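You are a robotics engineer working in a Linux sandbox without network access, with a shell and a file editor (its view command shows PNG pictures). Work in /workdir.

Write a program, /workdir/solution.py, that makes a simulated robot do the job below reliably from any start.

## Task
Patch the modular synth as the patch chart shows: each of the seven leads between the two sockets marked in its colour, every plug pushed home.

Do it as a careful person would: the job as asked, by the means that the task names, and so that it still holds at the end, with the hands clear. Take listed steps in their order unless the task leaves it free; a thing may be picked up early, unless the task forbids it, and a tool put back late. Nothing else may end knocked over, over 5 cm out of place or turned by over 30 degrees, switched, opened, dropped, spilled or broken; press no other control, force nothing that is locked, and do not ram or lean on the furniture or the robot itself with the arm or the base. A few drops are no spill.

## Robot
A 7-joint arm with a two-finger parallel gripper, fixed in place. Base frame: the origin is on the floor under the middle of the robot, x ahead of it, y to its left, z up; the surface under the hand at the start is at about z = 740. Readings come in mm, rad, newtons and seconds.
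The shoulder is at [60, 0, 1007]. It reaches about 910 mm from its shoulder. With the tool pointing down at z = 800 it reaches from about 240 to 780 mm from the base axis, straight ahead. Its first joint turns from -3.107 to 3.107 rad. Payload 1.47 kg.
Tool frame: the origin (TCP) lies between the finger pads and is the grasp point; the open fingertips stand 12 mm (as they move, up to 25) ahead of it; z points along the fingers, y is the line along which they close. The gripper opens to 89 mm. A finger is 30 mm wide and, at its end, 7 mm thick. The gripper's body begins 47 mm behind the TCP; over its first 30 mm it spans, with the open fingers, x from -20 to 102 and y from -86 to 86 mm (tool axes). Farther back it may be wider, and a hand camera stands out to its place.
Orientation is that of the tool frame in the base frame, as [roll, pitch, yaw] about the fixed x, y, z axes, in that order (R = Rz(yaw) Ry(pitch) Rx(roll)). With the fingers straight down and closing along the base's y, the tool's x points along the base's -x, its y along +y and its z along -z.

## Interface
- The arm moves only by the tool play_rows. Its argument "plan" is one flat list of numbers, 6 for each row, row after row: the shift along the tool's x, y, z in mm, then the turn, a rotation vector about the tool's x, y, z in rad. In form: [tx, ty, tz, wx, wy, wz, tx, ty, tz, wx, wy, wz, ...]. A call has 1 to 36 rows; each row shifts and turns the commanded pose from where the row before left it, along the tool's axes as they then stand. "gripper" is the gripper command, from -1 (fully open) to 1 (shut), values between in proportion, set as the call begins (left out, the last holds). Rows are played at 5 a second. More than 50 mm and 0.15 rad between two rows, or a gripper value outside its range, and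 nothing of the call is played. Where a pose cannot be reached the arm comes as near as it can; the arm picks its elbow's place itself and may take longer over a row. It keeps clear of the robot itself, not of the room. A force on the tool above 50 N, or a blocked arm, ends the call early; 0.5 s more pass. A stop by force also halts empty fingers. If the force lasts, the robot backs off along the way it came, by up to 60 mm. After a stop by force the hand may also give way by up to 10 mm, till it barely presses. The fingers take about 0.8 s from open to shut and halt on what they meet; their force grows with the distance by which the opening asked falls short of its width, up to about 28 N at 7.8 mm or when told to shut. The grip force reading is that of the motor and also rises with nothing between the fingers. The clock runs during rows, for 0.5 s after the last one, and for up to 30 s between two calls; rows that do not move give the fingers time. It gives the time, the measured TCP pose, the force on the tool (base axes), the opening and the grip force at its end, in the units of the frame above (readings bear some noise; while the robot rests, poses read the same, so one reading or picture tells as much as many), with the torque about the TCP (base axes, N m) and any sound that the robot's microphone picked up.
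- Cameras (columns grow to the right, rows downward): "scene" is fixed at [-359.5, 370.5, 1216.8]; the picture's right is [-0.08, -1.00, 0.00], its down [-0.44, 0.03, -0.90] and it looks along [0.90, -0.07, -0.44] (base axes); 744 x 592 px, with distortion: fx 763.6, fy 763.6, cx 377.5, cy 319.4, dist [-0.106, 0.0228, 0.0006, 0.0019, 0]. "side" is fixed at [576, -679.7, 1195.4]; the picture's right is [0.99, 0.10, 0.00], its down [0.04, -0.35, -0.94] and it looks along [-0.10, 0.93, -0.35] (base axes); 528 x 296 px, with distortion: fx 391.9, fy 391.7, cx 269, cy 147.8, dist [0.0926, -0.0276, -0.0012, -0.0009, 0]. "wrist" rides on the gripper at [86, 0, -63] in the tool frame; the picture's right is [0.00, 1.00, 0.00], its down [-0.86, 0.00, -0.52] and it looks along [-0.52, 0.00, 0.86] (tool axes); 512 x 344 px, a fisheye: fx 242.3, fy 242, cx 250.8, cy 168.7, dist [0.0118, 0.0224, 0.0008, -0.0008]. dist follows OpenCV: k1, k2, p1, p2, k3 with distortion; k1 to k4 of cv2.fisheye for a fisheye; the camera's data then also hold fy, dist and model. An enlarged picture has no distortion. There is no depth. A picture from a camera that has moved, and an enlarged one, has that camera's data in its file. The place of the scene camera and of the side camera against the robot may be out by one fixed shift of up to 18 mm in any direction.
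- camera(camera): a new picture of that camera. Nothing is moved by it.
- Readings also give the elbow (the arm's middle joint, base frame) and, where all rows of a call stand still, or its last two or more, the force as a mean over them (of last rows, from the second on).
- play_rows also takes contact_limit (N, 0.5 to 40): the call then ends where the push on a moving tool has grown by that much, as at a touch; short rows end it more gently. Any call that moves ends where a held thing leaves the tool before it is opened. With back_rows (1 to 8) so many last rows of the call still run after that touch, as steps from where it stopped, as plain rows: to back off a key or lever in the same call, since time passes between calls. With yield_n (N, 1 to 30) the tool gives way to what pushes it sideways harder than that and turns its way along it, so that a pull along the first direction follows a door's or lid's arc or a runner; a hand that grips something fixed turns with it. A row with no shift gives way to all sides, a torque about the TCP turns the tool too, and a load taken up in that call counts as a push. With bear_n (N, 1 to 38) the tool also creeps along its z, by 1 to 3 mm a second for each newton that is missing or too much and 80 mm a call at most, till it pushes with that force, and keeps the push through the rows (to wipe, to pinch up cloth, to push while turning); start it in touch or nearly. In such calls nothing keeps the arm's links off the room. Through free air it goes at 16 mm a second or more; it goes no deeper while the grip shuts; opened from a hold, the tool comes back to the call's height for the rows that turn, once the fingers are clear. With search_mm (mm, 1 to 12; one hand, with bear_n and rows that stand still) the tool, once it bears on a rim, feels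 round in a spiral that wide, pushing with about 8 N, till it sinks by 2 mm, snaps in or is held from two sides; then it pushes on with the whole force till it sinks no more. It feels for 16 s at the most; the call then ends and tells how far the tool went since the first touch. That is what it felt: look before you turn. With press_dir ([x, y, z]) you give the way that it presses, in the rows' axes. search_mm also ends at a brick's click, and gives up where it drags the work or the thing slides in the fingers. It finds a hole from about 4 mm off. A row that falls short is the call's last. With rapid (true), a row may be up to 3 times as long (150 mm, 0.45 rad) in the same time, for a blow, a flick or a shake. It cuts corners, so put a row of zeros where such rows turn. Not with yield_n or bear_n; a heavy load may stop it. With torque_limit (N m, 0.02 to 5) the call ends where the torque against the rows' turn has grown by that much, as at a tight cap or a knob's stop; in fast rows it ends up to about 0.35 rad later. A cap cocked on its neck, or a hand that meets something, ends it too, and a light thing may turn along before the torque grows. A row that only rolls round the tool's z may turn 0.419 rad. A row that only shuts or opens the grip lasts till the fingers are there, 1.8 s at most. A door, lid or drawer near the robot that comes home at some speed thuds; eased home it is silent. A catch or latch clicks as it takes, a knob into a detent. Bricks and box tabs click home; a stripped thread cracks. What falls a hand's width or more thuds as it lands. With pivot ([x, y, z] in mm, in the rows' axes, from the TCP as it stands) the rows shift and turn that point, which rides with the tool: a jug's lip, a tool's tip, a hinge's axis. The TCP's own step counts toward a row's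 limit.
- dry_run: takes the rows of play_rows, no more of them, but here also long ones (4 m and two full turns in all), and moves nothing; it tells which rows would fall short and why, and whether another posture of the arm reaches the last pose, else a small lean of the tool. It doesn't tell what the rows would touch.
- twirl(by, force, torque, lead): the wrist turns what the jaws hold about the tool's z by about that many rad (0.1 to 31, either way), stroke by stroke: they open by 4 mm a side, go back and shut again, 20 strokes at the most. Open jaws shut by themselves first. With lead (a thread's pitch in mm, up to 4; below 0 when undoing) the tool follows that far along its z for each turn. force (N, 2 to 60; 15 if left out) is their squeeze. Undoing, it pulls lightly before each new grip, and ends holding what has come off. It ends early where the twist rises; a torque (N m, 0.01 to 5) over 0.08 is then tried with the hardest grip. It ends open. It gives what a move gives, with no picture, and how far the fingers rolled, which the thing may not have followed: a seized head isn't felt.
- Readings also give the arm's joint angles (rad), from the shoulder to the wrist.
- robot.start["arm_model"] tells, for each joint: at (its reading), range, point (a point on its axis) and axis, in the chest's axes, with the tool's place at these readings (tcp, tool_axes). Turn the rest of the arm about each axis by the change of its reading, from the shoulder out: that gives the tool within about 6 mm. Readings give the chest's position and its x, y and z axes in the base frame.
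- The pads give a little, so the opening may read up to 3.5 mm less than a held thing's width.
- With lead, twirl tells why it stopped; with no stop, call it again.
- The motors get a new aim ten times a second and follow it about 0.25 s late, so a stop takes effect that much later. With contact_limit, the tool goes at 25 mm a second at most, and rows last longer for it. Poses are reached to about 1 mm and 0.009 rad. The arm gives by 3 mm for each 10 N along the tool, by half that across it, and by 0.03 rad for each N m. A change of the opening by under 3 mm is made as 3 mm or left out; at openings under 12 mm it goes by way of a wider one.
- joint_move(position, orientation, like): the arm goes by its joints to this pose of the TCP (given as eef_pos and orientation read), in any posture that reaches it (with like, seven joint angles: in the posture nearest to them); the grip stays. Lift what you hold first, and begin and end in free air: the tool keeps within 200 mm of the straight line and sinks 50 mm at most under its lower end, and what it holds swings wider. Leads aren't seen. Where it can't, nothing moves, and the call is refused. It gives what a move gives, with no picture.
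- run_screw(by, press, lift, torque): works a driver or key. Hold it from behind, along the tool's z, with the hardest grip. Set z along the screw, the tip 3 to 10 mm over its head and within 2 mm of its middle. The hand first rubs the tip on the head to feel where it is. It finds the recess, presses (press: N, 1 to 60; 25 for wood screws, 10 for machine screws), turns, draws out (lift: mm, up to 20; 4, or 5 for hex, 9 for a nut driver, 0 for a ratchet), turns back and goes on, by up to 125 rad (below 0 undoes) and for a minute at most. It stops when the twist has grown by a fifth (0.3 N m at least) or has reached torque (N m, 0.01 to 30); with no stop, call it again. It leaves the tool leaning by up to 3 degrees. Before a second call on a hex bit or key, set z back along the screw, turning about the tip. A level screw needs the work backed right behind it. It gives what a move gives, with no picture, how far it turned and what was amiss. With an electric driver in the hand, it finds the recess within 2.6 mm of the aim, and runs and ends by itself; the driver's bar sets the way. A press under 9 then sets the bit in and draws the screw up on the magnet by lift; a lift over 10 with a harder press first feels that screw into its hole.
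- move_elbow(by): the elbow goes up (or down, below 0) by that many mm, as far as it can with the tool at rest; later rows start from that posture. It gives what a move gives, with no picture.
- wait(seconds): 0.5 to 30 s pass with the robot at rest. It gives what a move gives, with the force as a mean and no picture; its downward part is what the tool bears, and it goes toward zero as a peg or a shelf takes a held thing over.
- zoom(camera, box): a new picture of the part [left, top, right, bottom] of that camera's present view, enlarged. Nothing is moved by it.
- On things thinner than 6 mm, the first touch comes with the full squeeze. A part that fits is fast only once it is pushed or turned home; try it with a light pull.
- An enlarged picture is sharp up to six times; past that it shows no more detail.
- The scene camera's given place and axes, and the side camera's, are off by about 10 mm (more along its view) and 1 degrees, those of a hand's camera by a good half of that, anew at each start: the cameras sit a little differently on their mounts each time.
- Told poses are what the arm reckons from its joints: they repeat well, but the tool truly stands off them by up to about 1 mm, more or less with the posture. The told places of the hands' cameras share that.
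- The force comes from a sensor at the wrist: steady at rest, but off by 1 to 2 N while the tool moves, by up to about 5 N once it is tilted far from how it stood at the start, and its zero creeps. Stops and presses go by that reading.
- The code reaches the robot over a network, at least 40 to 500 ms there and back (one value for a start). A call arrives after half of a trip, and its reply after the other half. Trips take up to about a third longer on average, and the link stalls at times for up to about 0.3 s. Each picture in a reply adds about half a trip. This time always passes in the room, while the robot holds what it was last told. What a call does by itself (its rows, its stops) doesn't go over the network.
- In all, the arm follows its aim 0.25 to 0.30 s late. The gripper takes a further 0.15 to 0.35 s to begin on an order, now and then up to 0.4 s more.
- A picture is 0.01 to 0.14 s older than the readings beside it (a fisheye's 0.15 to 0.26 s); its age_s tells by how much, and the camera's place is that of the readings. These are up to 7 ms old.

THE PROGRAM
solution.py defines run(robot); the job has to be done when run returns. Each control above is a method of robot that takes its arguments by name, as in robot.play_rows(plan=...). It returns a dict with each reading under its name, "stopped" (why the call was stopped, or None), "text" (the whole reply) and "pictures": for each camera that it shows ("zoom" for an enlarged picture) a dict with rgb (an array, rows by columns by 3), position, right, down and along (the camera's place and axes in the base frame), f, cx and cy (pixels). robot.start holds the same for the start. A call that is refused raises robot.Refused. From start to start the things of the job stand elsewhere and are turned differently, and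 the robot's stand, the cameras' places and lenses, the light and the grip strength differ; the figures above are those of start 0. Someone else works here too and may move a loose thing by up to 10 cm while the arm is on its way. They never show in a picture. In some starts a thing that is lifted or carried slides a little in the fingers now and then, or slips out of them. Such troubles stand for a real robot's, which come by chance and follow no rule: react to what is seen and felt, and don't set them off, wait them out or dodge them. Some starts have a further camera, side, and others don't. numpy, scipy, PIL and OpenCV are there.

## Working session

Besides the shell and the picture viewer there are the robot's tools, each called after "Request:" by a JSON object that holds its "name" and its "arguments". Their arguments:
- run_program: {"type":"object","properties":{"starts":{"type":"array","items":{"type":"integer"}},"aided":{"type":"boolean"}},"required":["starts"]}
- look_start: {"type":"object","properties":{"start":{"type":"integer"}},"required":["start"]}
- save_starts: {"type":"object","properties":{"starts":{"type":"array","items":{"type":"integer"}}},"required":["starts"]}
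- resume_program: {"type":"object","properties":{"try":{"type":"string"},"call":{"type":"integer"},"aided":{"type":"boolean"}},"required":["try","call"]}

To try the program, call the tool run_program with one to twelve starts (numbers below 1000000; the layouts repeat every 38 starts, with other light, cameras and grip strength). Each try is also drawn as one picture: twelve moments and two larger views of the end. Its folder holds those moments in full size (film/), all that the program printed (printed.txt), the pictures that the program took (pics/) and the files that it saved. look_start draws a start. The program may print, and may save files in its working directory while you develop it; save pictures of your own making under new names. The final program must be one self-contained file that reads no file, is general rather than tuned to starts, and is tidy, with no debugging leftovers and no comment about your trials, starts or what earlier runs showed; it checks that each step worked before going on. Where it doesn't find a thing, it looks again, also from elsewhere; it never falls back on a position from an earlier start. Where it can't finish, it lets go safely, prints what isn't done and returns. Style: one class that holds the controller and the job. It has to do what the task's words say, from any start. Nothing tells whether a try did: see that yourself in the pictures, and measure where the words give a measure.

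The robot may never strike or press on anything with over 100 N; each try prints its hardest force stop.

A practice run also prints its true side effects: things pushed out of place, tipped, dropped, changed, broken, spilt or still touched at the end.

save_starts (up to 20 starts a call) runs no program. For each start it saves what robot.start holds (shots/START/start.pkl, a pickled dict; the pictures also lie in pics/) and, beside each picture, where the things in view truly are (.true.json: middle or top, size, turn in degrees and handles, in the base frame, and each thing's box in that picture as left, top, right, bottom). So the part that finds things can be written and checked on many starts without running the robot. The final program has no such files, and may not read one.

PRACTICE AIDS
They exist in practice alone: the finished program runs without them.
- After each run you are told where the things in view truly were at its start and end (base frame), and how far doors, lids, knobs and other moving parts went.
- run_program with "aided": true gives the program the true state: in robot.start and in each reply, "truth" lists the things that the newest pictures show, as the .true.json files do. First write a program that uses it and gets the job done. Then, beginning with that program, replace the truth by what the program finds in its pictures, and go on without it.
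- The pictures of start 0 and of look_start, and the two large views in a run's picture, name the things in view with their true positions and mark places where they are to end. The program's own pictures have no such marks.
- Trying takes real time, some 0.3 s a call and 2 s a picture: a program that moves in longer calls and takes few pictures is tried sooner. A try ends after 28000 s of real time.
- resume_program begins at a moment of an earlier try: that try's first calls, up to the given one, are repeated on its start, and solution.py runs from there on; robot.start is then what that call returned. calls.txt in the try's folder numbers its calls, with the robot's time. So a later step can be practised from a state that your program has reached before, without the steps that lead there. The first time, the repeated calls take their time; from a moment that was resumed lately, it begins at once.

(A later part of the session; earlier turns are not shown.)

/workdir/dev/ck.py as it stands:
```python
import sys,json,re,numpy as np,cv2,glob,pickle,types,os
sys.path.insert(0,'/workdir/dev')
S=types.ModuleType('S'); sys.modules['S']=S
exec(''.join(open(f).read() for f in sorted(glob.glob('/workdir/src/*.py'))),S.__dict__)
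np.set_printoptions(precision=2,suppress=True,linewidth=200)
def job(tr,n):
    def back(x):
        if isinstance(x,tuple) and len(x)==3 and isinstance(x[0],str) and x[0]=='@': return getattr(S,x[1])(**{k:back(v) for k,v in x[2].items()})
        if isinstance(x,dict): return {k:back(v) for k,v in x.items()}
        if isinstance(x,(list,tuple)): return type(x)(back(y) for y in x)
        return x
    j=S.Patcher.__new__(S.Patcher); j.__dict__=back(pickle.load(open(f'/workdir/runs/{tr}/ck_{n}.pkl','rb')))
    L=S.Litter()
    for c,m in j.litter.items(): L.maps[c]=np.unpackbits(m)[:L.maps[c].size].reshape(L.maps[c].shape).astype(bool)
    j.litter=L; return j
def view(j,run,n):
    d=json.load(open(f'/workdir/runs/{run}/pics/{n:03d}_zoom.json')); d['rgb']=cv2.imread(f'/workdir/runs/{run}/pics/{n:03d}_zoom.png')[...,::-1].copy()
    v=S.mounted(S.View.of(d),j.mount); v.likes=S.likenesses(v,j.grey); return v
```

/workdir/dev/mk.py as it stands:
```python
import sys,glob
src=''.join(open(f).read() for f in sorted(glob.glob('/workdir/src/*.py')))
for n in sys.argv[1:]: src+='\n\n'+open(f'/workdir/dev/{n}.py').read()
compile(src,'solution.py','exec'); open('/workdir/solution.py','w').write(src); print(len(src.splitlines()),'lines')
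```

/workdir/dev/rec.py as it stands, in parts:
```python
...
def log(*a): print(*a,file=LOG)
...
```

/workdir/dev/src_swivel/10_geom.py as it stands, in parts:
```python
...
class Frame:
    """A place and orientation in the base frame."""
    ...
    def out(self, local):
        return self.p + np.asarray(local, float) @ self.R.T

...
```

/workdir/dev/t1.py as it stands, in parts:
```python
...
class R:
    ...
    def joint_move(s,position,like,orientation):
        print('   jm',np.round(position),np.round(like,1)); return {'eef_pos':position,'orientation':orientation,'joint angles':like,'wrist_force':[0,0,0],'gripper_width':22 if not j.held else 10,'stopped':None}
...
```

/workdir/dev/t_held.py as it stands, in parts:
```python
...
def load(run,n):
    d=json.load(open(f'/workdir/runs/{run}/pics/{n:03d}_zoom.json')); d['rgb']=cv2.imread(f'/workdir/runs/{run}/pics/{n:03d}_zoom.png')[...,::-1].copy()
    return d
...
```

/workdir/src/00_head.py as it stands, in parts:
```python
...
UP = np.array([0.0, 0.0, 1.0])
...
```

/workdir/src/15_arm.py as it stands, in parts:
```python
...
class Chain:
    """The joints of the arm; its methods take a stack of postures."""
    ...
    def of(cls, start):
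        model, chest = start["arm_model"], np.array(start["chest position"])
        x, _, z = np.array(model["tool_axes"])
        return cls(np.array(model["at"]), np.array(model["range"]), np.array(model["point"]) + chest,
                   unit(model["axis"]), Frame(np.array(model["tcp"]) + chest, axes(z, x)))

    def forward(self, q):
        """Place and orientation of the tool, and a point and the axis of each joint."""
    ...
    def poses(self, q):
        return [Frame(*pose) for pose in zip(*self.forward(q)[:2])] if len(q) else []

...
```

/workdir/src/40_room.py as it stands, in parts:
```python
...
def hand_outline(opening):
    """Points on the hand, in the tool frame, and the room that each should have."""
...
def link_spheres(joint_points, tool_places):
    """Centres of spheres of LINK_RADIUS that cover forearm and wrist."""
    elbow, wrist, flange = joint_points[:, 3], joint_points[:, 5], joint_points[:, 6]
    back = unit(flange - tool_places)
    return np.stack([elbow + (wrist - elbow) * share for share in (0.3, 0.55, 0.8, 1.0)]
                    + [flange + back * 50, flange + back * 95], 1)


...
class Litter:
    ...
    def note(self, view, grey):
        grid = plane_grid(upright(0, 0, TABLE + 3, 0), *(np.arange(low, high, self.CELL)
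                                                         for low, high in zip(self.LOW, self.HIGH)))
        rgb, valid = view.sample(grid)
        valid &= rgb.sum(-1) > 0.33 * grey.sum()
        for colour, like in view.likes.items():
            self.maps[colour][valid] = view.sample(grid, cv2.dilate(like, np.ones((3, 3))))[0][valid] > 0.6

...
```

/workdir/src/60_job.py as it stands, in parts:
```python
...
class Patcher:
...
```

```bash
cd /workdir/dev && cat > t14.py <<'E'
from ck import *
from S import *
rows=[]
for f in sorted(glob.glob('/workdir/runs/03[01]*/log.txt')):
    s=int(re.search(r'start(\d+)',f).group(1)); ch=Chain.of(pickle.load(open(f'/workdir/shots/{s%38}/start.pkl','rb'))); q=None; seen=set()
    for line in open(f):
        m=re.search(r'REFUSED.*(\[[^]]*\])',line); a=re.search(r'q=(\[[^]]*\])',line)
        if m and q is not None:
            n=re.search(r'\[(\d+)\]',line).group(1)
            if n not in seen: rows.append((0,s,n,q,np.array(m.group(1)[1:-1].split(),float),ch)); seen.add(n)
        elif a:
            new=np.array(eval(a.group(1)))
            if 'joint_move' in line and q is not None: rows.append((1,s,0,q,new,ch))
            q=new
def feats(q0,q1,ch):
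    L=np.linspace(q0,q1,21); p,R,pts,sp=ch.forward(L)
    J=np.concatenate([np.cross(sp,p[:,None]-pts)/300,sp],2); sv=np.linalg.svd(J,compute_uv=False)[:,-1]
    o=hand_outline(22)[0]; H=np.array([Frame(a,b).out(o) for a,b in zip(p,R)])
    col=np.maximum(np.linalg.norm(H[...,:2]-ch.points[0,:2],axis=-1),H[...,2]-1007).min()
    wr=np.hypot(*(pts[:,5,:2]-ch.points[0,:2]).T).min()
    return [sv.min(),np.hypot(L[:,1],L[:,5]).min(),min(p[0,2],p[-1,2])-p[:,2].min(),col,wr,q1[3],np.abs(q1-q0).max()]
F=np.array([feats(*r[3:]) for r in rows]); ok=np.array([r[0] for r in rows])==1
print('sv, q2q6, sink, hand-col, wrist-col, q4, dq'); print(ok.sum(),np.percentile(F[ok],[0,1,5,50,95,99,100],axis=0))
for r,f in zip(rows,F):
    if not r[0]: print(r[1],r[2],r[3].round(1).tolist(),r[4].round(1).tolist(),f[:5])
E
python3 t14.py | sed 's/, / /g; s/  */ /g'
```

```text
sv q2q6 sink hand-col wrist-col q4 dq
1487 [[ 0. 0. 0. 103.95 71.15 0.6 0. ]
 [ 0.03 0.11 0. 133.82 107.68 1. 0.1 ]
 [ 0.06 0.28 0. 155.19 140.41 1.3 0.1 ]
 [ 0.33 0.92 0. 258.5 252.22 2.4 0.7 ]
 [ 0.49 1.63 10.02 489.22 480.44 3. 2.17]
 [ 0.51 1.82 20.57 558.54 551.63 3.1 3.91]
 [ 0.54 2.02 121.32 630.99 635.97 3.1 4.2 ]]
0 133 [0.5 -0.1 -0.0 2.5 -0.4 0.3 -0.2] [0.1 0.3 0.0 2.7 -0.7 -0.9 -0.1] [ 0.02 0. 5.21 300.96 261.83]
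0 210 [0.5 -0.2 0.1 2.7 -0.3 0.1 -0.2] [0.2 0.5 0.2 2.8 -0.4 -1.3 -0.2] [ 0.03 0.14 8.44 271.95 210.35]
0 327 [0.2 -0.0 0.1 3.0 -0.6 -0.6 -0.5] [0.4 -0.3 0.1 2.8 -0.4 0.5 -0.7] [ 0.04 0.16 14.67 218.59 177.59]
1 254 [0.7 0.1 -0.0 2.6 -0.1 -0.4 -0.3] [0.7 0.0 -0.0 2.2 -0.2 0.9 -0.7] [ 0.03 0.07 16.94 362.44 297.89]
12 107 [0.1 -0.6 -0.3 2.9 0.5 0.5 0.3] [0.8 -0.2 -0.2 3.1 1.0 -0.8 0.4] [ 0.08 0.43 22.96 178.45 150.36]
12 108 [0.7 -0.8 -0.7 3.0 -2.1 0.6 2.6] [1.1 0.5 -0.3 3.0 1.1 -1.3 0.4] [ 0.08 0.32 63.92 172.08 142.02]
12 111 [0.9 0.1 -0.3 3.1 0.7 -1.1 0.8] [1.1 0.5 -0.3 3.0 1.1 -1.3 0.4] [ 0.18 1.1 4.8 172.08 139.11]
8 26 [0.2 -0.6 0.0 2.4 0.0 1.1 0.2] [-0.6 -1.0 -0.0 2.6 0.0 1.3 -0.2] [ 0.48 1.25 0. 170.88 126.46]
8 84 [-0.5 -0.2 0.1 2.7 -0.5 0.3 -0.3] [-1.0 0.2 0.1 2.8 -0.8 -1.0 -0.2] [ 0.02 0.1 4.41 268.95 234.8 ]
8 194 [0.9 -0.8 -0.5 2.7 -0.4 1.2 -2.5] [-0.6 -1.1 1.0 3.0 1.2 1.1 1.2] [ 0.3 1.44 0. 160.11 148.05]
8 203 [0.2 -0.3 0.1 2.4 0.0 1.2 -0.3] [-0.7 -1.1 1.0 3.0 1.2 1.1 1.3] [ 0.3 1.24 0. 165.88 167.12]
0 65 [0.2 -0.2 0.1 2.7 -0.5 0.2 -0.3] [-0.2 0.4 0.1 2.8 -0.9 -1.1 -0.2] [ 0.02 0.1 20.37 247.67 220.06]
0 405 [0.1 -0.2 0.0 2.9 -1.3 -0.5 0.7] [0.2 -0.6 0.0 2.7 -0.0 0.8 -0.1] [ 0.05 0.34 0. 219.84 209.73]
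0 580 [0.2 -0.1 0.1 2.5 -0.5 0.5 -0.3] [-0.1 0.1 -0.0 2.7 -0.9 -0.6 -0.1] [ 0.01 0.01 13.15 296.16 269.28]
0 826 [0.2 -0.1 -0.1 2.5 -0.6 0.5 -0.3] [-0.2 0.1 0.0 2.7 -1.0 -0.4 -0.2] [ 0.01 0.01 0. 287.46 269.28]
0 874 [0.2 0.0 -0.0 2.4 -0.6 0.5 -0.3] [-0.1 0.1 -0.1 2.6 -1.0 -0.4 -0.1] [ 0.02 0.06 3.67 319.27 297.97]
12 92 [-0.5 -0.3 -0.0 2.5 -0.1 1.2 -0.4] [-0.6 -0.7 0.3 3.0 -0.4 0.5 -0.4] [ 0.3 0.86 0. 195.12 161.19]
12 119 [-1.4 -0.2 0.1 2.9 -1.8 -0.7 0.6] [-1.3 -0.9 -0.2 2.9 -1.7 -1.0 0.9] [ 0.19 0.73 0. 113.09 150.16]
12 120 [0.7 -1.2 -0.1 3.1 1.4 -1.3 -1.6] [-1.1 -1.3 -0.3 3.1 -1.7 -0.7 1.1] [ 0.15 1.48 0. 102.13 91.73]
12 121 [0.6 -1.1 0.1 3.1 1.4 -1.3 -1.5] [-0.4 -1.2 0.3 2.7 -0.5 1.1 1.8] [ 0.17 1.15 4.96 104.37 107.07]
14 85 [-1.3 -0.5 -0.1 2.9 -1.8 -1.0 0.6] [-0.4 -1.1 0.3 2.9 -0.6 0.8 1.7] [ 0.06 0.79 0.67 138.81 125.87]
14 106 [0.0 -0.7 -0.3 3.0 0.4 0.5 0.3] [0.7 -0.1 -0.2 3.1 0.9 -0.9 0.3] [ 0.09 0.45 21.77 180.31 147.95]
14 186 [-1.2 -0.5 -0.1 2.9 -1.9 -1.1 0.7] [-1.2 -0.7 -0.1 3.0 -1.8 -1.0 0.8] [ 0.24 1.21 0. 111.63 158.73]
14 187 [-1.2 -0.5 -0.1 2.9 -1.9 -1.1 0.7] [-0.3 -1.2 0.4 3.0 -0.6 0.8 1.7] [ 0.06 0.85 4.36 120.78 115.05]
14 234 [-1.1 -0.4 -0.2 2.8 -1.9 -1.0 0.6] [-0.7 -1.1 0.3 3.0 -0.9 0.5 1.6] [ 0.05 0.79 0.34 154.3 120.27]
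14 260 [-0.4 -0.3 -0.0 2.5 -0.1 1.2 -0.4] [-0.5 -1.0 0.3 3.0 -0.5 0.7 -0.4] [ 0.34 1.15 0. 171.78 132.05]
14 261 [-0.3 -0.9 0.1 3.0 -0.7 0.7 -0.3] [-0.5 -1.1 0.2 3.1 -0.7 0.4 -0.4] [ 0.25 1.14 0. 161.94 108.88]
14 262 [-0.3 -1.1 0.0 3.0 -1.0 0.5 -0.2] [-0.9 -1.1 -0.0 3.1 -1.3 -0.3 -0.4] [ 0.07 1.1 0. 157.71 106.36]
14 263 [-0.4 -1.2 -0.4 3.0 -1.7 0.2 -0.1] [-1.5 0.6 0.2 2.9 -1.3 -1.3 -0.4] [ 0.01 0.61 15.56 159.83 115.09]
14 285 [-1.4 -0.1 0.1 2.8 -1.9 -0.7 0.7] [-1.3 -0.7 -0.1 2.9 -1.8 -0.9 0.8] [ 0.2 0.71 0. 133.32 174.36]
14 311 [-0.1 -1.2 0.2 3.1 -0.6 0.6 -0.3] [-0.7 -1.0 -0.2 3.1 -1.5 -0.6 -0.2] [ 0.07 1.09 0. 140.24 98.3 ]
14 312 [0.0 -1.4 -0.8 3.1 -1.6 0.3 -0.4] [-0.9 0.2 -0.1 2.9 -1.4 -1.4 -0.1] [ 0.01 0.81 6.16 150.6 120.76]
14 373 [-0.1 -1.2 0.2 3.1 -0.6 0.6 -0.3] [-0.6 -1.1 -0.3 3.1 -1.5 -0.5 -0.2] [ 0.07 1.14 0. 136.75 98.04]
14 374 [-0.0 -1.4 0.1 3.1 -0.7 0.6 -0.2] [-0.9 0.2 -0.1 2.9 -1.4 -1.3 -0.0] [ 0.09 0.68 5.56 138.59 71.15]
2 85 [-1.2 -0.1 0.1 2.8 -1.7 -0.6 0.7] [-1.1 -0.8 -0.0 3.0 -1.6 -0.6 1.0] [ 0.14 0.61 0. 161.35 148.92]
2 86 [-1.1 -0.6 -0.0 2.9 -1.7 -0.8 0.9] [-0.3 -0.8 0.3 2.7 -0.4 1.0 1.8] [ 0.06 0.68 0. 158.47 184.94]
2 229 [-0.2 -0.8 0.0 2.8 0.0 0.9 0.5] [-0.4 -0.8 0.2 2.8 0.2 0.9 2.5] [ 0.48 1.2 0. 187.31 170.08]
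2 256 [-0.1 -0.8 0.0 2.8 0.0 0.9 1.3] [-0.6 -0.9 0.4 2.8 0.4 1.0 2.5] [ 0.46 1.2 0. 168.39 165.23]
2 324 [-0.2 -0.3 0.0 2.5 -0.1 1.2 -0.2] [-0.4 -0.8 0.5 3.1 -0.5 0.2 -0.6] [ 0.21 0.81 1.41 181.72 139.48]
2 326 [-1.0 -0.4 0.3 3.1 -1.0 -0.8 -0.8] [-1.5 0.9 0.5 3.1 -0.9 -1.3 -1.1] [ 0.14 0.89 0.62 145.32 81.23]
2 327 [-0.7 0.5 -0.0 3.1 -0.8 -1.5 -0.7] [-1.5 1.3 0.6 3.1 -0.9 -1.5 -1.2] [ 0.21 1.58 40.12 127.63 62.81]
3 112 [0.3 -0.6 -0.3 3.0 0.5 0.2 0.3] [0.9 0.1 -0.3 3.1 0.9 -1.0 0.4] [ 0.09 0.42 25.4 172.63 139.12]
3 190 [-0.8 -0.7 -0.1 2.9 -1.6 -1.0 0.6] [-0.5 -0.9 0.4 2.5 -0.4 1.0 1.9] [ 0.09 0.8 0. 145.11 174.36]
3 240 [-0.6 -0.1 0.0 2.2 -0.0 1.3 2.3] [-1.0 -0.8 0.4 2.8 0.4 0.9 2.5] [ 0.46 1.18 0. 184.09 182.64]
3 385 [-1.2 -0.2 0.0 2.9 -1.7 -0.6 0.7] [-0.6 -0.8 0.1 2.9 -0.3 0.7 -0.0] [ 0.04 0.43 0. 172.96 161.78]
3 386 [-1.7 -0.7 0.9 2.4 -2.6 -0.8 2.3] [-0.7 -0.8 -0.0 2.8 0.0 0.9 -0.2] [ 0.02 0.75 0. 214.54 170.06]
3 387 [-1.5 -1.0 0.5 2.9 -2.1 -0.5 1.6] [-0.7 -0.9 0.3 2.9 -0.4 0.7 0.2] [ 0.01 0.96 0. 154.81 153.02]
3 388 [-0.8 -0.5 0.2 2.7 -0.4 0.3 0.2] [-0.7 -0.8 -0.0 2.8 0.0 0.9 -0.2] [ 0.27 0.58 0. 214.54 170.06]
3 408 [-0.7 -0.2 0.2 2.6 -0.5 0.4 -0.3] [-1.2 0.2 0.1 2.8 -1.0 -0.8 -0.2] [ 0.01 0.06 9.94 253.28 234.76]
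3 409 [0.8 -0.7 -1.7 2.9 -0.2 -0.5 -1.1] [-1.2 0.6 0.1 2.6 -1.1 -1.3 -0.1] [ 0.14 0.79 0. 263.99 208.03]
3 510 [-1.0 -0.3 0.2 3.1 -1.0 -0.7 -0.4] [-1.3 0.6 0.3 3.0 -1.1 -1.3 -0.5] [ 0.13 0.76 4.21 166.2 131.11]
3 634 [-1.2 0.0 0.0 2.7 -1.8 -0.7 0.7] [-1.1 -0.7 -0.1 3.0 -1.7 -0.7 1.0] [ 0.17 0.7 0. 145.9 158.73]
3 709 [-0.7 -0.1 -0.0 2.5 -0.6 0.4 -0.3] [-1.1 0.0 -0.0 2.7 -1.1 -0.5 -0.2] [ 0.01 0.06 4.87 286.62 268.93]
5 83 [-1.2 -0.1 0.1 2.8 -1.7 -0.6 0.7] [-1.0 -0.8 -0.1 3.0 -1.5 -0.6 1.0] [ 0.13 0.61 0. 167.02 149.41]
5 105 [0.2 -0.7 -0.3 3.0 0.5 0.5 0.4] [0.8 -0.3 -0.2 3.1 1.1 -0.7 0.5] [ 0.08 0.51 15.38 177.77 151.38]
5 106 [0.8 -0.8 -0.8 3.0 -2.0 0.6 2.6] [1.3 0.8 -0.4 3.0 1.1 -1.3 0.6] [ 0.06 0.23 98.99 159.49 112.5 ]
5 108 [0.8 -0.3 -0.8 3.1 0.1 -0.8 1.4] [1.2 0.6 -0.4 3.0 1.0 -1.3 0.7] [ 0.12 0.85 0.16 179.41 134.33]
5 109 [0.3 0.6 0.4 3.0 0.9 -1.7 0.4] [1.3 0.8 -0.4 3.0 1.1 -1.3 0.6] [ 0.24 1.53 27.09 150.59 109.24]
5 234 [-1.0 -0.4 -0.0 3.0 -1.6 -0.5 0.6] [-0.7 -0.7 0.0 2.8 -0.1 0.8 -0.3] [ 0.05 0.5 0. 162.53 177.29]
5 383 [-1.1 -0.3 0.1 3.1 -1.0 -0.7 -0.5] [-1.5 0.7 0.3 3.0 -1.1 -1.3 -0.6] [ 0.13 0.76 4.43 159.48 119.28]
5 411 [-0.7 -0.1 0.0 2.1 -0.0 1.3 2.4] [-0.7 -0.8 -0.0 2.8 0.0 0.8 2.4] [ 0.44 1.12 0. 205.44 170.14]
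5 427 [-0.8 -0.3 0.3 2.7 -0.6 0.4 -0.3] [-1.2 0.1 0.1 2.8 -1.1 -0.8 -0.2] [ 0.03 0.16 18.48 251.79 238.74]
5 476 [-0.9 -0.4 0.1 3.1 -1.1 -0.7 -0.5] [-1.3 0.7 0.3 3.0 -1.1 -1.4 -0.6] [ 0.13 0.81 1.42 161.57 119.28]
5 502 [-1.1 -0.5 -0.1 2.9 -1.8 -1.0 0.6] [-0.3 -1.3 0.3 3.1 -0.6 0.7 1.6] [ 0.07 0.88 0.71 138.94 91.72]
5 540 [-0.1 -0.8 -0.2 2.6 -0.2 1.1 -2.5] [-0.4 -0.8 -0.0 2.8 0.0 0.9 -2.1] [ 0.49 1.2 0. 195.65 170.14]
5 543 [-0.2 -0.9 -0.1 2.9 -0.1 0.9 -2.0] [-0.4 -0.8 0.0 2.9 0.0 0.8 -0.1] [ 0.44 1.13 0. 176.4 147.71]
5 594 [-0.0 -0.8 0.0 2.7 0.0 1.2 0.7] [-0.5 -0.8 0.4 2.8 0.3 1.2 2.5] [ 0.44 1.44 0. 134.41 175.4 ]
5 597 [-0.0 -0.8 -0.0 2.8 -0.0 1.1 -1.4] [-0.5 -0.8 0.4 2.8 0.3 1.2 2.5] [ 0.44 1.36 0. 134.41 170.14]
8 190 [-1.0 -0.6 -0.1 2.9 -1.7 -0.9 0.7] [-0.4 -0.7 0.3 2.6 -0.4 1.0 1.9] [ 0.06 0.65 0. 149.03 185.29]
8 241 [-0.9 -0.1 0.0 2.2 -0.0 1.3 2.1] [-1.0 -0.8 0.1 2.8 0.1 0.8 2.5] [ 0.46 1.12 0. 207.78 170.97]
8 288 [-1.1 -0.6 -0.1 2.9 -1.6 -0.8 0.8] [-0.3 -0.9 0.3 2.8 -0.6 0.8 1.6] [ 0.07 0.74 0. 165.4 162.04]
8 387 [-1.3 -0.1 0.1 2.9 -1.8 -0.7 0.6] [-0.7 -0.9 0.2 3.0 -0.4 0.7 -0.1] [ 0.04 0.43 1.13 155.88 140.25]
8 388 [-1.8 -0.8 0.9 2.5 -2.5 -0.7 2.1] [-0.8 -0.8 -0.0 2.8 0.0 0.9 -0.3] [ 0.02 0.8 0. 207.02 170.11]
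8 389 [-1.4 -1.1 0.4 3.0 -1.9 -0.4 1.3] [-0.8 -0.8 0.2 2.9 -0.2 0.8 -0.0] [ 0.01 0.97 0. 153.57 126.17]
8 390 [-0.8 -0.4 0.1 2.7 -0.3 0.4 -0.0] [-0.8 -0.8 -0.0 2.8 0.0 0.9 -0.3] [ 0.3 0.57 0. 212.39 170.11]
```

```bash
cd /workdir/dev && cat >> t14.py <<'E'
print('---')
def cap(P,a,b):
    t=np.clip((P-a)@(b-a)/((b-a)@(b-a)),0,1); return np.linalg.norm(P-a-t[...,None]*(b-a),axis=-1)
def f2(q0,q1,ch):
    L=np.linspace(q0,q1,11); p,R,pts,sp=ch.forward(L); sph=link_spheres(pts,p); sh=pts[0,1]; foot=sh-UP*267
    d=cap(sph,foot,sh); o=hand_outline(22)[0]; H=np.array([Frame(a,b).out(o) for a,b in zip(p,R)]); h=cap(H,foot,sh).min(1)
    return np.r_[d[-1],h[-1],d.min(),h.min()]
G=np.array([f2(*r[3:]) for r in rows]); 
print(np.percentile(G[ok],[0,.5,1,2,5],axis=0).round())
for r,g,f in zip(rows,G,F):
    if not r[0] and f[1]>.2: print(r[4].round(1).tolist(),g.round().astype(int).tolist())
print('accepted')
for k in np.argsort(np.where(ok,G[:,:6].min(1),999))[:14]: print(rows[k][4].round(1).tolist(),G[k].round().astype(int).tolist())
print(rows[0][5].points)
E
python3 t14.py | sed -n '/---/,$p' | sed 's/, / /g; s/  */ /g' | awk 'NR<7 || NR%2==0 || NR>55'
```

```text
---
[[207. 148. 126. 112. 164. 143. 127. 106. 127.]
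 [207. 148. 128. 131. 187. 166. 144. 127. 135.]
 [207. 148. 128. 139. 193. 172. 147. 128. 146.]
 [207. 148. 128. 148. 201. 176. 156. 128. 150.]
 [214. 165. 156. 166. 209. 194. 173. 129. 162.]]
[1.1 0.5 -0.3 3.0 1.1 -1.3 0.4] [214 165 149 142 201 177 172 142 172]
[-0.6 -1.0 -0.0 2.6 0.0 1.3 -0.2] [251 241 263 298 322 350 210 241 210]
[-0.7 -1.1 1.0 3.0 1.2 1.1 1.3] [214 165 156 181 225 225 166 156 166]
[-0.6 -0.7 0.3 3.0 -0.4 0.5 -0.4] [214 165 156 181 253 253 196 156 196]
[-1.1 -1.3 -0.3 3.1 -1.7 -0.7 1.1] [207 148 128 151 162 147 138 128 138]
[-0.4 -1.1 0.3 2.9 -0.6 0.8 1.7] [222 184 183 211 266 274 207 183 147]
[-1.2 -0.7 -0.1 3.0 -1.8 -1.0 0.8] [214 165 156 181 173 166 124 156 124]
[-0.7 -1.1 0.3 3.0 -0.9 0.5 1.6] [214 165 156 181 244 239 189 156 163]
[-0.5 -1.1 0.2 3.1 -0.7 0.4 -0.4] [207 148 128 151 223 217 170 128 170]
[-1.5 0.6 0.2 2.9 -1.3 -1.3 -0.4] [222 184 171 163 212 195 177 156 177]
[-0.7 -1.0 -0.2 3.1 -1.5 -0.6 -0.2] [207 148 128 151 180 160 153 128 153]
[-0.6 -1.1 -0.3 3.1 -1.5 -0.5 -0.2] [207 148 128 151 182 163 155 128 155]
[-1.1 -0.8 -0.0 3.0 -1.6 -0.6 1.0] [214 165 156 181 199 182 169 156 169]
[-0.4 -0.8 0.2 2.8 0.2 0.9 2.5] [231 203 210 240 292 306 187 203 187]
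[-0.4 -0.8 0.5 3.1 -0.5 0.2 -0.6] [207 148 128 151 231 221 182 128 182]
[-1.5 1.3 0.6 3.1 -0.9 -1.5 -1.2] [207 138 86 82 144 106 148 63 128]
[-0.5 -0.9 0.4 2.5 -0.4 1.0 1.9] [261 260 288 326 374 389 305 183 168]
[-0.6 -0.8 0.1 2.9 -0.3 0.7 -0.0] [222 184 183 211 274 281 219 183 173]
[-0.7 -0.9 0.3 2.9 -0.4 0.7 0.2] [222 184 183 211 273 279 222 178 156]
[-1.2 0.6 0.1 2.6 -1.1 -1.3 -0.1] [251 241 255 267 306 282 275 183 264]
[-1.1 -0.7 -0.1 3.0 -1.7 -0.7 1.0] [214 165 156 181 188 174 153 156 153]
[0.8 -0.3 -0.2 3.1 1.1 -0.7 0.5] [207 148 128 151 202 177 178 128 178]
[1.2 0.6 -0.4 3.0 1.0 -1.3 0.7] [214 165 146 134 202 175 179 128 179]
[-0.7 -0.7 0.0 2.8 -0.1 0.8 -0.3] [231 203 210 240 298 310 232 156 163]
[-0.7 -0.8 -0.0 2.8 0.0 0.8 2.4] [231 203 210 240 298 310 221 203 221]
[-1.3 0.7 0.3 3.0 -1.1 -1.4 -0.6] [214 165 139 119 187 163 162 119 162]
[-0.3 -1.3 0.3 3.1 -0.6 0.7 1.6] [207 148 128 151 215 217 159 128 147]
[-0.4 -0.8 -0.0 2.8 0.0 0.9 -2.1] [231 203 210 240 292 307 219 203 206]
[-0.4 -0.8 0.0 2.9 0.0 0.8 -0.1] [222 184 183 211 269 280 208 183 193]
[-0.5 -0.8 0.4 2.8 0.3 1.2 2.5] [231 203 210 240 271 294 134 203 134]
[-0.5 -0.8 0.4 2.8 0.3 1.2 2.5] [231 203 210 240 271 294 134 203 134]
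[-0.4 -0.7 0.3 2.6 -0.4 1.0 1.9] [251 241 263 298 345 360 277 183 162]
[-1.0 -0.8 0.1 2.8 0.1 0.8 2.5] [231 203 210 240 298 310 208 203 208]
[-0.3 -0.9 0.3 2.8 -0.6 0.8 1.6] [231 203 210 240 296 303 234 183 178]
[-0.7 -0.9 0.2 3.0 -0.4 0.7 -0.1] [214 165 156 181 244 250 192 156 156]
[-0.8 -0.8 -0.0 2.8 0.0 0.9 -0.3] [231 203 210 240 292 307 220 203 214]
[-0.8 -0.8 0.2 2.9 -0.2 0.8 -0.0] [222 184 183 211 269 280 208 156 155]
[-0.8 -0.8 -0.0 2.8 0.0 0.9 -0.3] [231 203 210 240 292 307 220 203 220]
accepted
[-1.7 0.8 0.4 3.0 -1.1 -1.3 -0.6] [214 165 134 112 186 161 159 112 159]
[-1.4 0.7 0.3 3.0 -1.0 -1.3 -0.5] [214 165 139 119 193 167 163 119 163]
[0.2 0.5 -0.8 3.1 -0.8 -1.6 0.0] [207 148 126 123 174 143 151 123 151]
[-1.3 0.7 0.4 3.0 -0.9 -1.4 -0.6] [214 165 140 124 197 167 176 124 176]
[-1.4 0.8 0.6 3.0 -0.8 -1.3 -0.8] [214 165 139 126 204 172 187 126 185]
[0.9 0.2 -0.2 3.1 0.9 -1.0 0.4] [207 148 128 132 199 172 165 128 165]
[0.5 -0.6 -0.8 3.1 -0.4 -0.3 1.4] [207 148 128 151 236 214 204 128 204]
[0.9 0.1 -0.3 3.1 0.7 -1.1 0.8] [207 148 128 139 206 172 190 128 190]
[-0.8 -0.3 -0.3 3.1 -1.6 -0.9 -1.1] [207 148 128 151 164 149 127 128 127]
[0.7 -1.2 -0.1 3.1 1.4 -1.3 -1.6] [207 148 128 151 167 149 144 128 144]
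[-0.1 -1.2 0.2 3.1 -0.6 0.6 -0.3] [207 148 128 151 219 218 162 128 162]
[-0.1 -1.2 0.2 3.1 -0.6 0.6 -0.3] [207 148 128 151 219 218 162 128 162]
[-1.3 -0.3 0.2 3.1 -1.0 -0.7 -0.5] [207 148 128 151 208 181 183 128 183]
[-0.8 -0.1 0.0 3.1 -1.0 -0.9 -0.3] [207 148 128 148 202 173 174 128 174]
[[ 59.8 -0.1 1007.1]
 [ 59.8 -0.1 1007.1]
 [ 45.2 -9.8 1299.6]
 [ 89.1 18.8 1302.7]
 [ 382.9 210.3 1284.3]
 [ 382.9 210.3 1284.3]
 [ 446.6 251.8 1187.3]]
```

```bash
cd /workdir/dev && cat > e10.py <<'E'
def run(robot):
    j=Patcher(robot); ch=j.chain; out=open('probe.txt','w')
    def go(q,like=True,dp=0):
        f=ch.poses(np.array([q],float))[0]; k={'like':list(map(float,q))} if like else {}
        try: j.note(robot.joint_move(position=(f.p+dp).tolist(),orientation=Rotation.from_matrix(f.R).as_euler('xyz').tolist(),**k))
        except robot.Refused as e: return None
        return j.joints.copy()
    home=[-0.3,-0.3,0,2.0,0,1.3,0]; go(home)
    for q6 in (0.8,1.2):
      for q4 in (2.6,2.8,3.0):
        row=[]
        for q2 in (-0.5,-0.7,-0.8,-0.9,-1.1,-1.3):
            q=np.array([-0.3,q2,0,q4,0,q6,0])
            if ch.poses(q[None])[0].p[2]<870: row.append('low'); continue
            r=go(q); s='ok' if r is not None else 'REF'
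            if r is None:
                r=go(q,dp=np.array([1.,1,1])); s+='/jit-ok' if r is not None else ''
            if r is None:
                r=go(q,like=False); s+='/nolike-ok' if r is not None else ''
            if r is not None:
                if np.abs(r-q).max()>.08: s+=str(r.round(1).tolist())
                if go(home) is None: s+='(no way back)'; go(home,False)
            row.append(s)
        print(q6,q4,row,file=out)
    # crossing the double singularity
    for q2a,q2b in ((-.2,.4),(-.4,-.3),(.2,.4),(0.,0.)):
      for q5 in (0,-.5,-1.):
        a=np.array([0.,q2a,0,2.3,q5,.4,0]); b=np.array([0.,q2b,0,2.3,q5,-.9,0]); go(home); r0=go(a); r=go(b)
        print(q2a,q2b,q5,'start',r0 is not None and np.abs(r0-a).max().round(2),'->',r is not None and np.abs(r-b).max().round(2),file=out)
E
python3 mk.py e10
```

```text
1757 lines
```

Request:
{"name": "run_program", "arguments": {"starts": [12]}}

```text
start 12: the program ran to its end; ended at 200 s after 95 calls; force stops 0; side effects: none; picture: runs/032_start12/film.png
truly, at the start (base frame, mm): red patch lead middle [404.0, 240.0, 742.0]; red patch plug middle [413.0, 141.0, 745.0], turned -159.0 degrees; red patch plug middle [455.0, 154.0, 745.0], turned -160.0 degrees; yellow patch lead middle [244.0, -307.0, 742.0]; yellow patch plug middle [266.0, -209.0, 745.0], turned 157.0 degrees; yellow patch plug middle [306.0, -228.0, 745.0], turned 158.0 degrees; purple patch lead middle [503.0, -485.0, 742.0]; purple patch plug middle [475.0, -390.0, 745.0], turned -174.0 degrees; purple patch plug middle [518.0, -386.0, 745.0], turned -173.0 degrees; blue patch lead middle [231.0, 91.0, 742.0]; blue patch plug middle [243.0, -8.0, 745.0], turned -158.0 degrees; blue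 patch plug middle [285.0, 7.0, 745.0], turned -158.0 degrees; green patch lead middle [512.0, 201.0, 742.0]; green patch plug middle [490.0, 103.0, 745.0], turned -177.0 degrees; green patch plug middle [534.0, 103.0, 745.0], turned -177.0 degrees; orange patch lead middle [407.0, -493.0, 742.0]
truly, at the end (base frame, mm): red patch lead middle [404.0, 240.0, 742.0]; red patch plug middle [413.0, 141.0, 745.0], turned -159.0 degrees; red patch plug middle [455.0, 154.0, 745.0], turned -160.0 degrees; yellow patch lead middle [244.0, -307.0, 742.0]; yellow patch plug middle [266.0, -209.0, 745.0], turned 157.0 degrees; yellow patch plug middle [306.0, -228.0, 745.0], turned 158.0 degrees; purple patch lead middle [503.0, -485.0, 742.0]; purple patch plug middle [475.0, -390.0, 745.0], turned -174.0 degrees; purple patch plug middle [518.0, -386.0, 745.0], turned -173.0 degrees; blue patch lead middle [231.0, 91.0, 742.0]; blue patch plug middle [243.0, -8.0, 745.0], turned -158.0 degrees; blue patch plug middle [285.0, 7.0, 745.0], turned -158.0 degrees; green patch lead middle [512.0, 201.0, 742.0]; green patch plug middle [490.0, 103.0, 745.0], turned -177.0 degrees; green patch plug middle [534.0, 103.0, 745.0], turned -177.0 degrees; orange patch lead middle [407.0, -493.0, 742.0]
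```

```bash
cd /workdir; cat runs/032_start12/probe.txt
```

```text
0.8 2.6 ['ok', 'ok', 'ok', 'ok', 'ok', 'ok[0.7, -0.9, -0.1, 2.1, 2.3, -1.2, -2.2]']
0.8 2.8 ['ok', 'ok', 'ok', 'ok', 'ok', 'ok']
0.8 3.0 ['low', 'low', 'ok', 'ok', 'ok', 'ok']
1.2 2.6 ['ok', 'ok', 'ok', 'ok', 'ok', 'ok']
1.2 2.8 ['low', 'ok', 'ok', 'ok', 'ok', 'ok']
1.2 3.0 ['low', 'low', 'low', 'low', 'ok', 'ok']
-0.2 0.4 0 start 0.03 -> 0.01
-0.2 0.4 -0.5 start 0.01 -> 0.01
-0.2 0.4 -1.0 start 0.01 -> 0.03
-0.4 -0.3 0 start 0.02 -> 0.05
-0.4 -0.3 -0.5 start 0.01 -> 0.03
-0.4 -0.3 -1.0 start 0.01 -> 0.05
0.2 0.4 0 start 0.01 -> 0.02
0.2 0.4 -0.5 start 0.01 -> 0.04
0.2 0.4 -1.0 start 0.02 -> 0.05
0.0 0.0 0 start 0.08 -> 0.07
0.0 0.0 -0.5 start 0.15 -> 0.14
0.0 0.0 -1.0 start 0.07 -> 0.07
```

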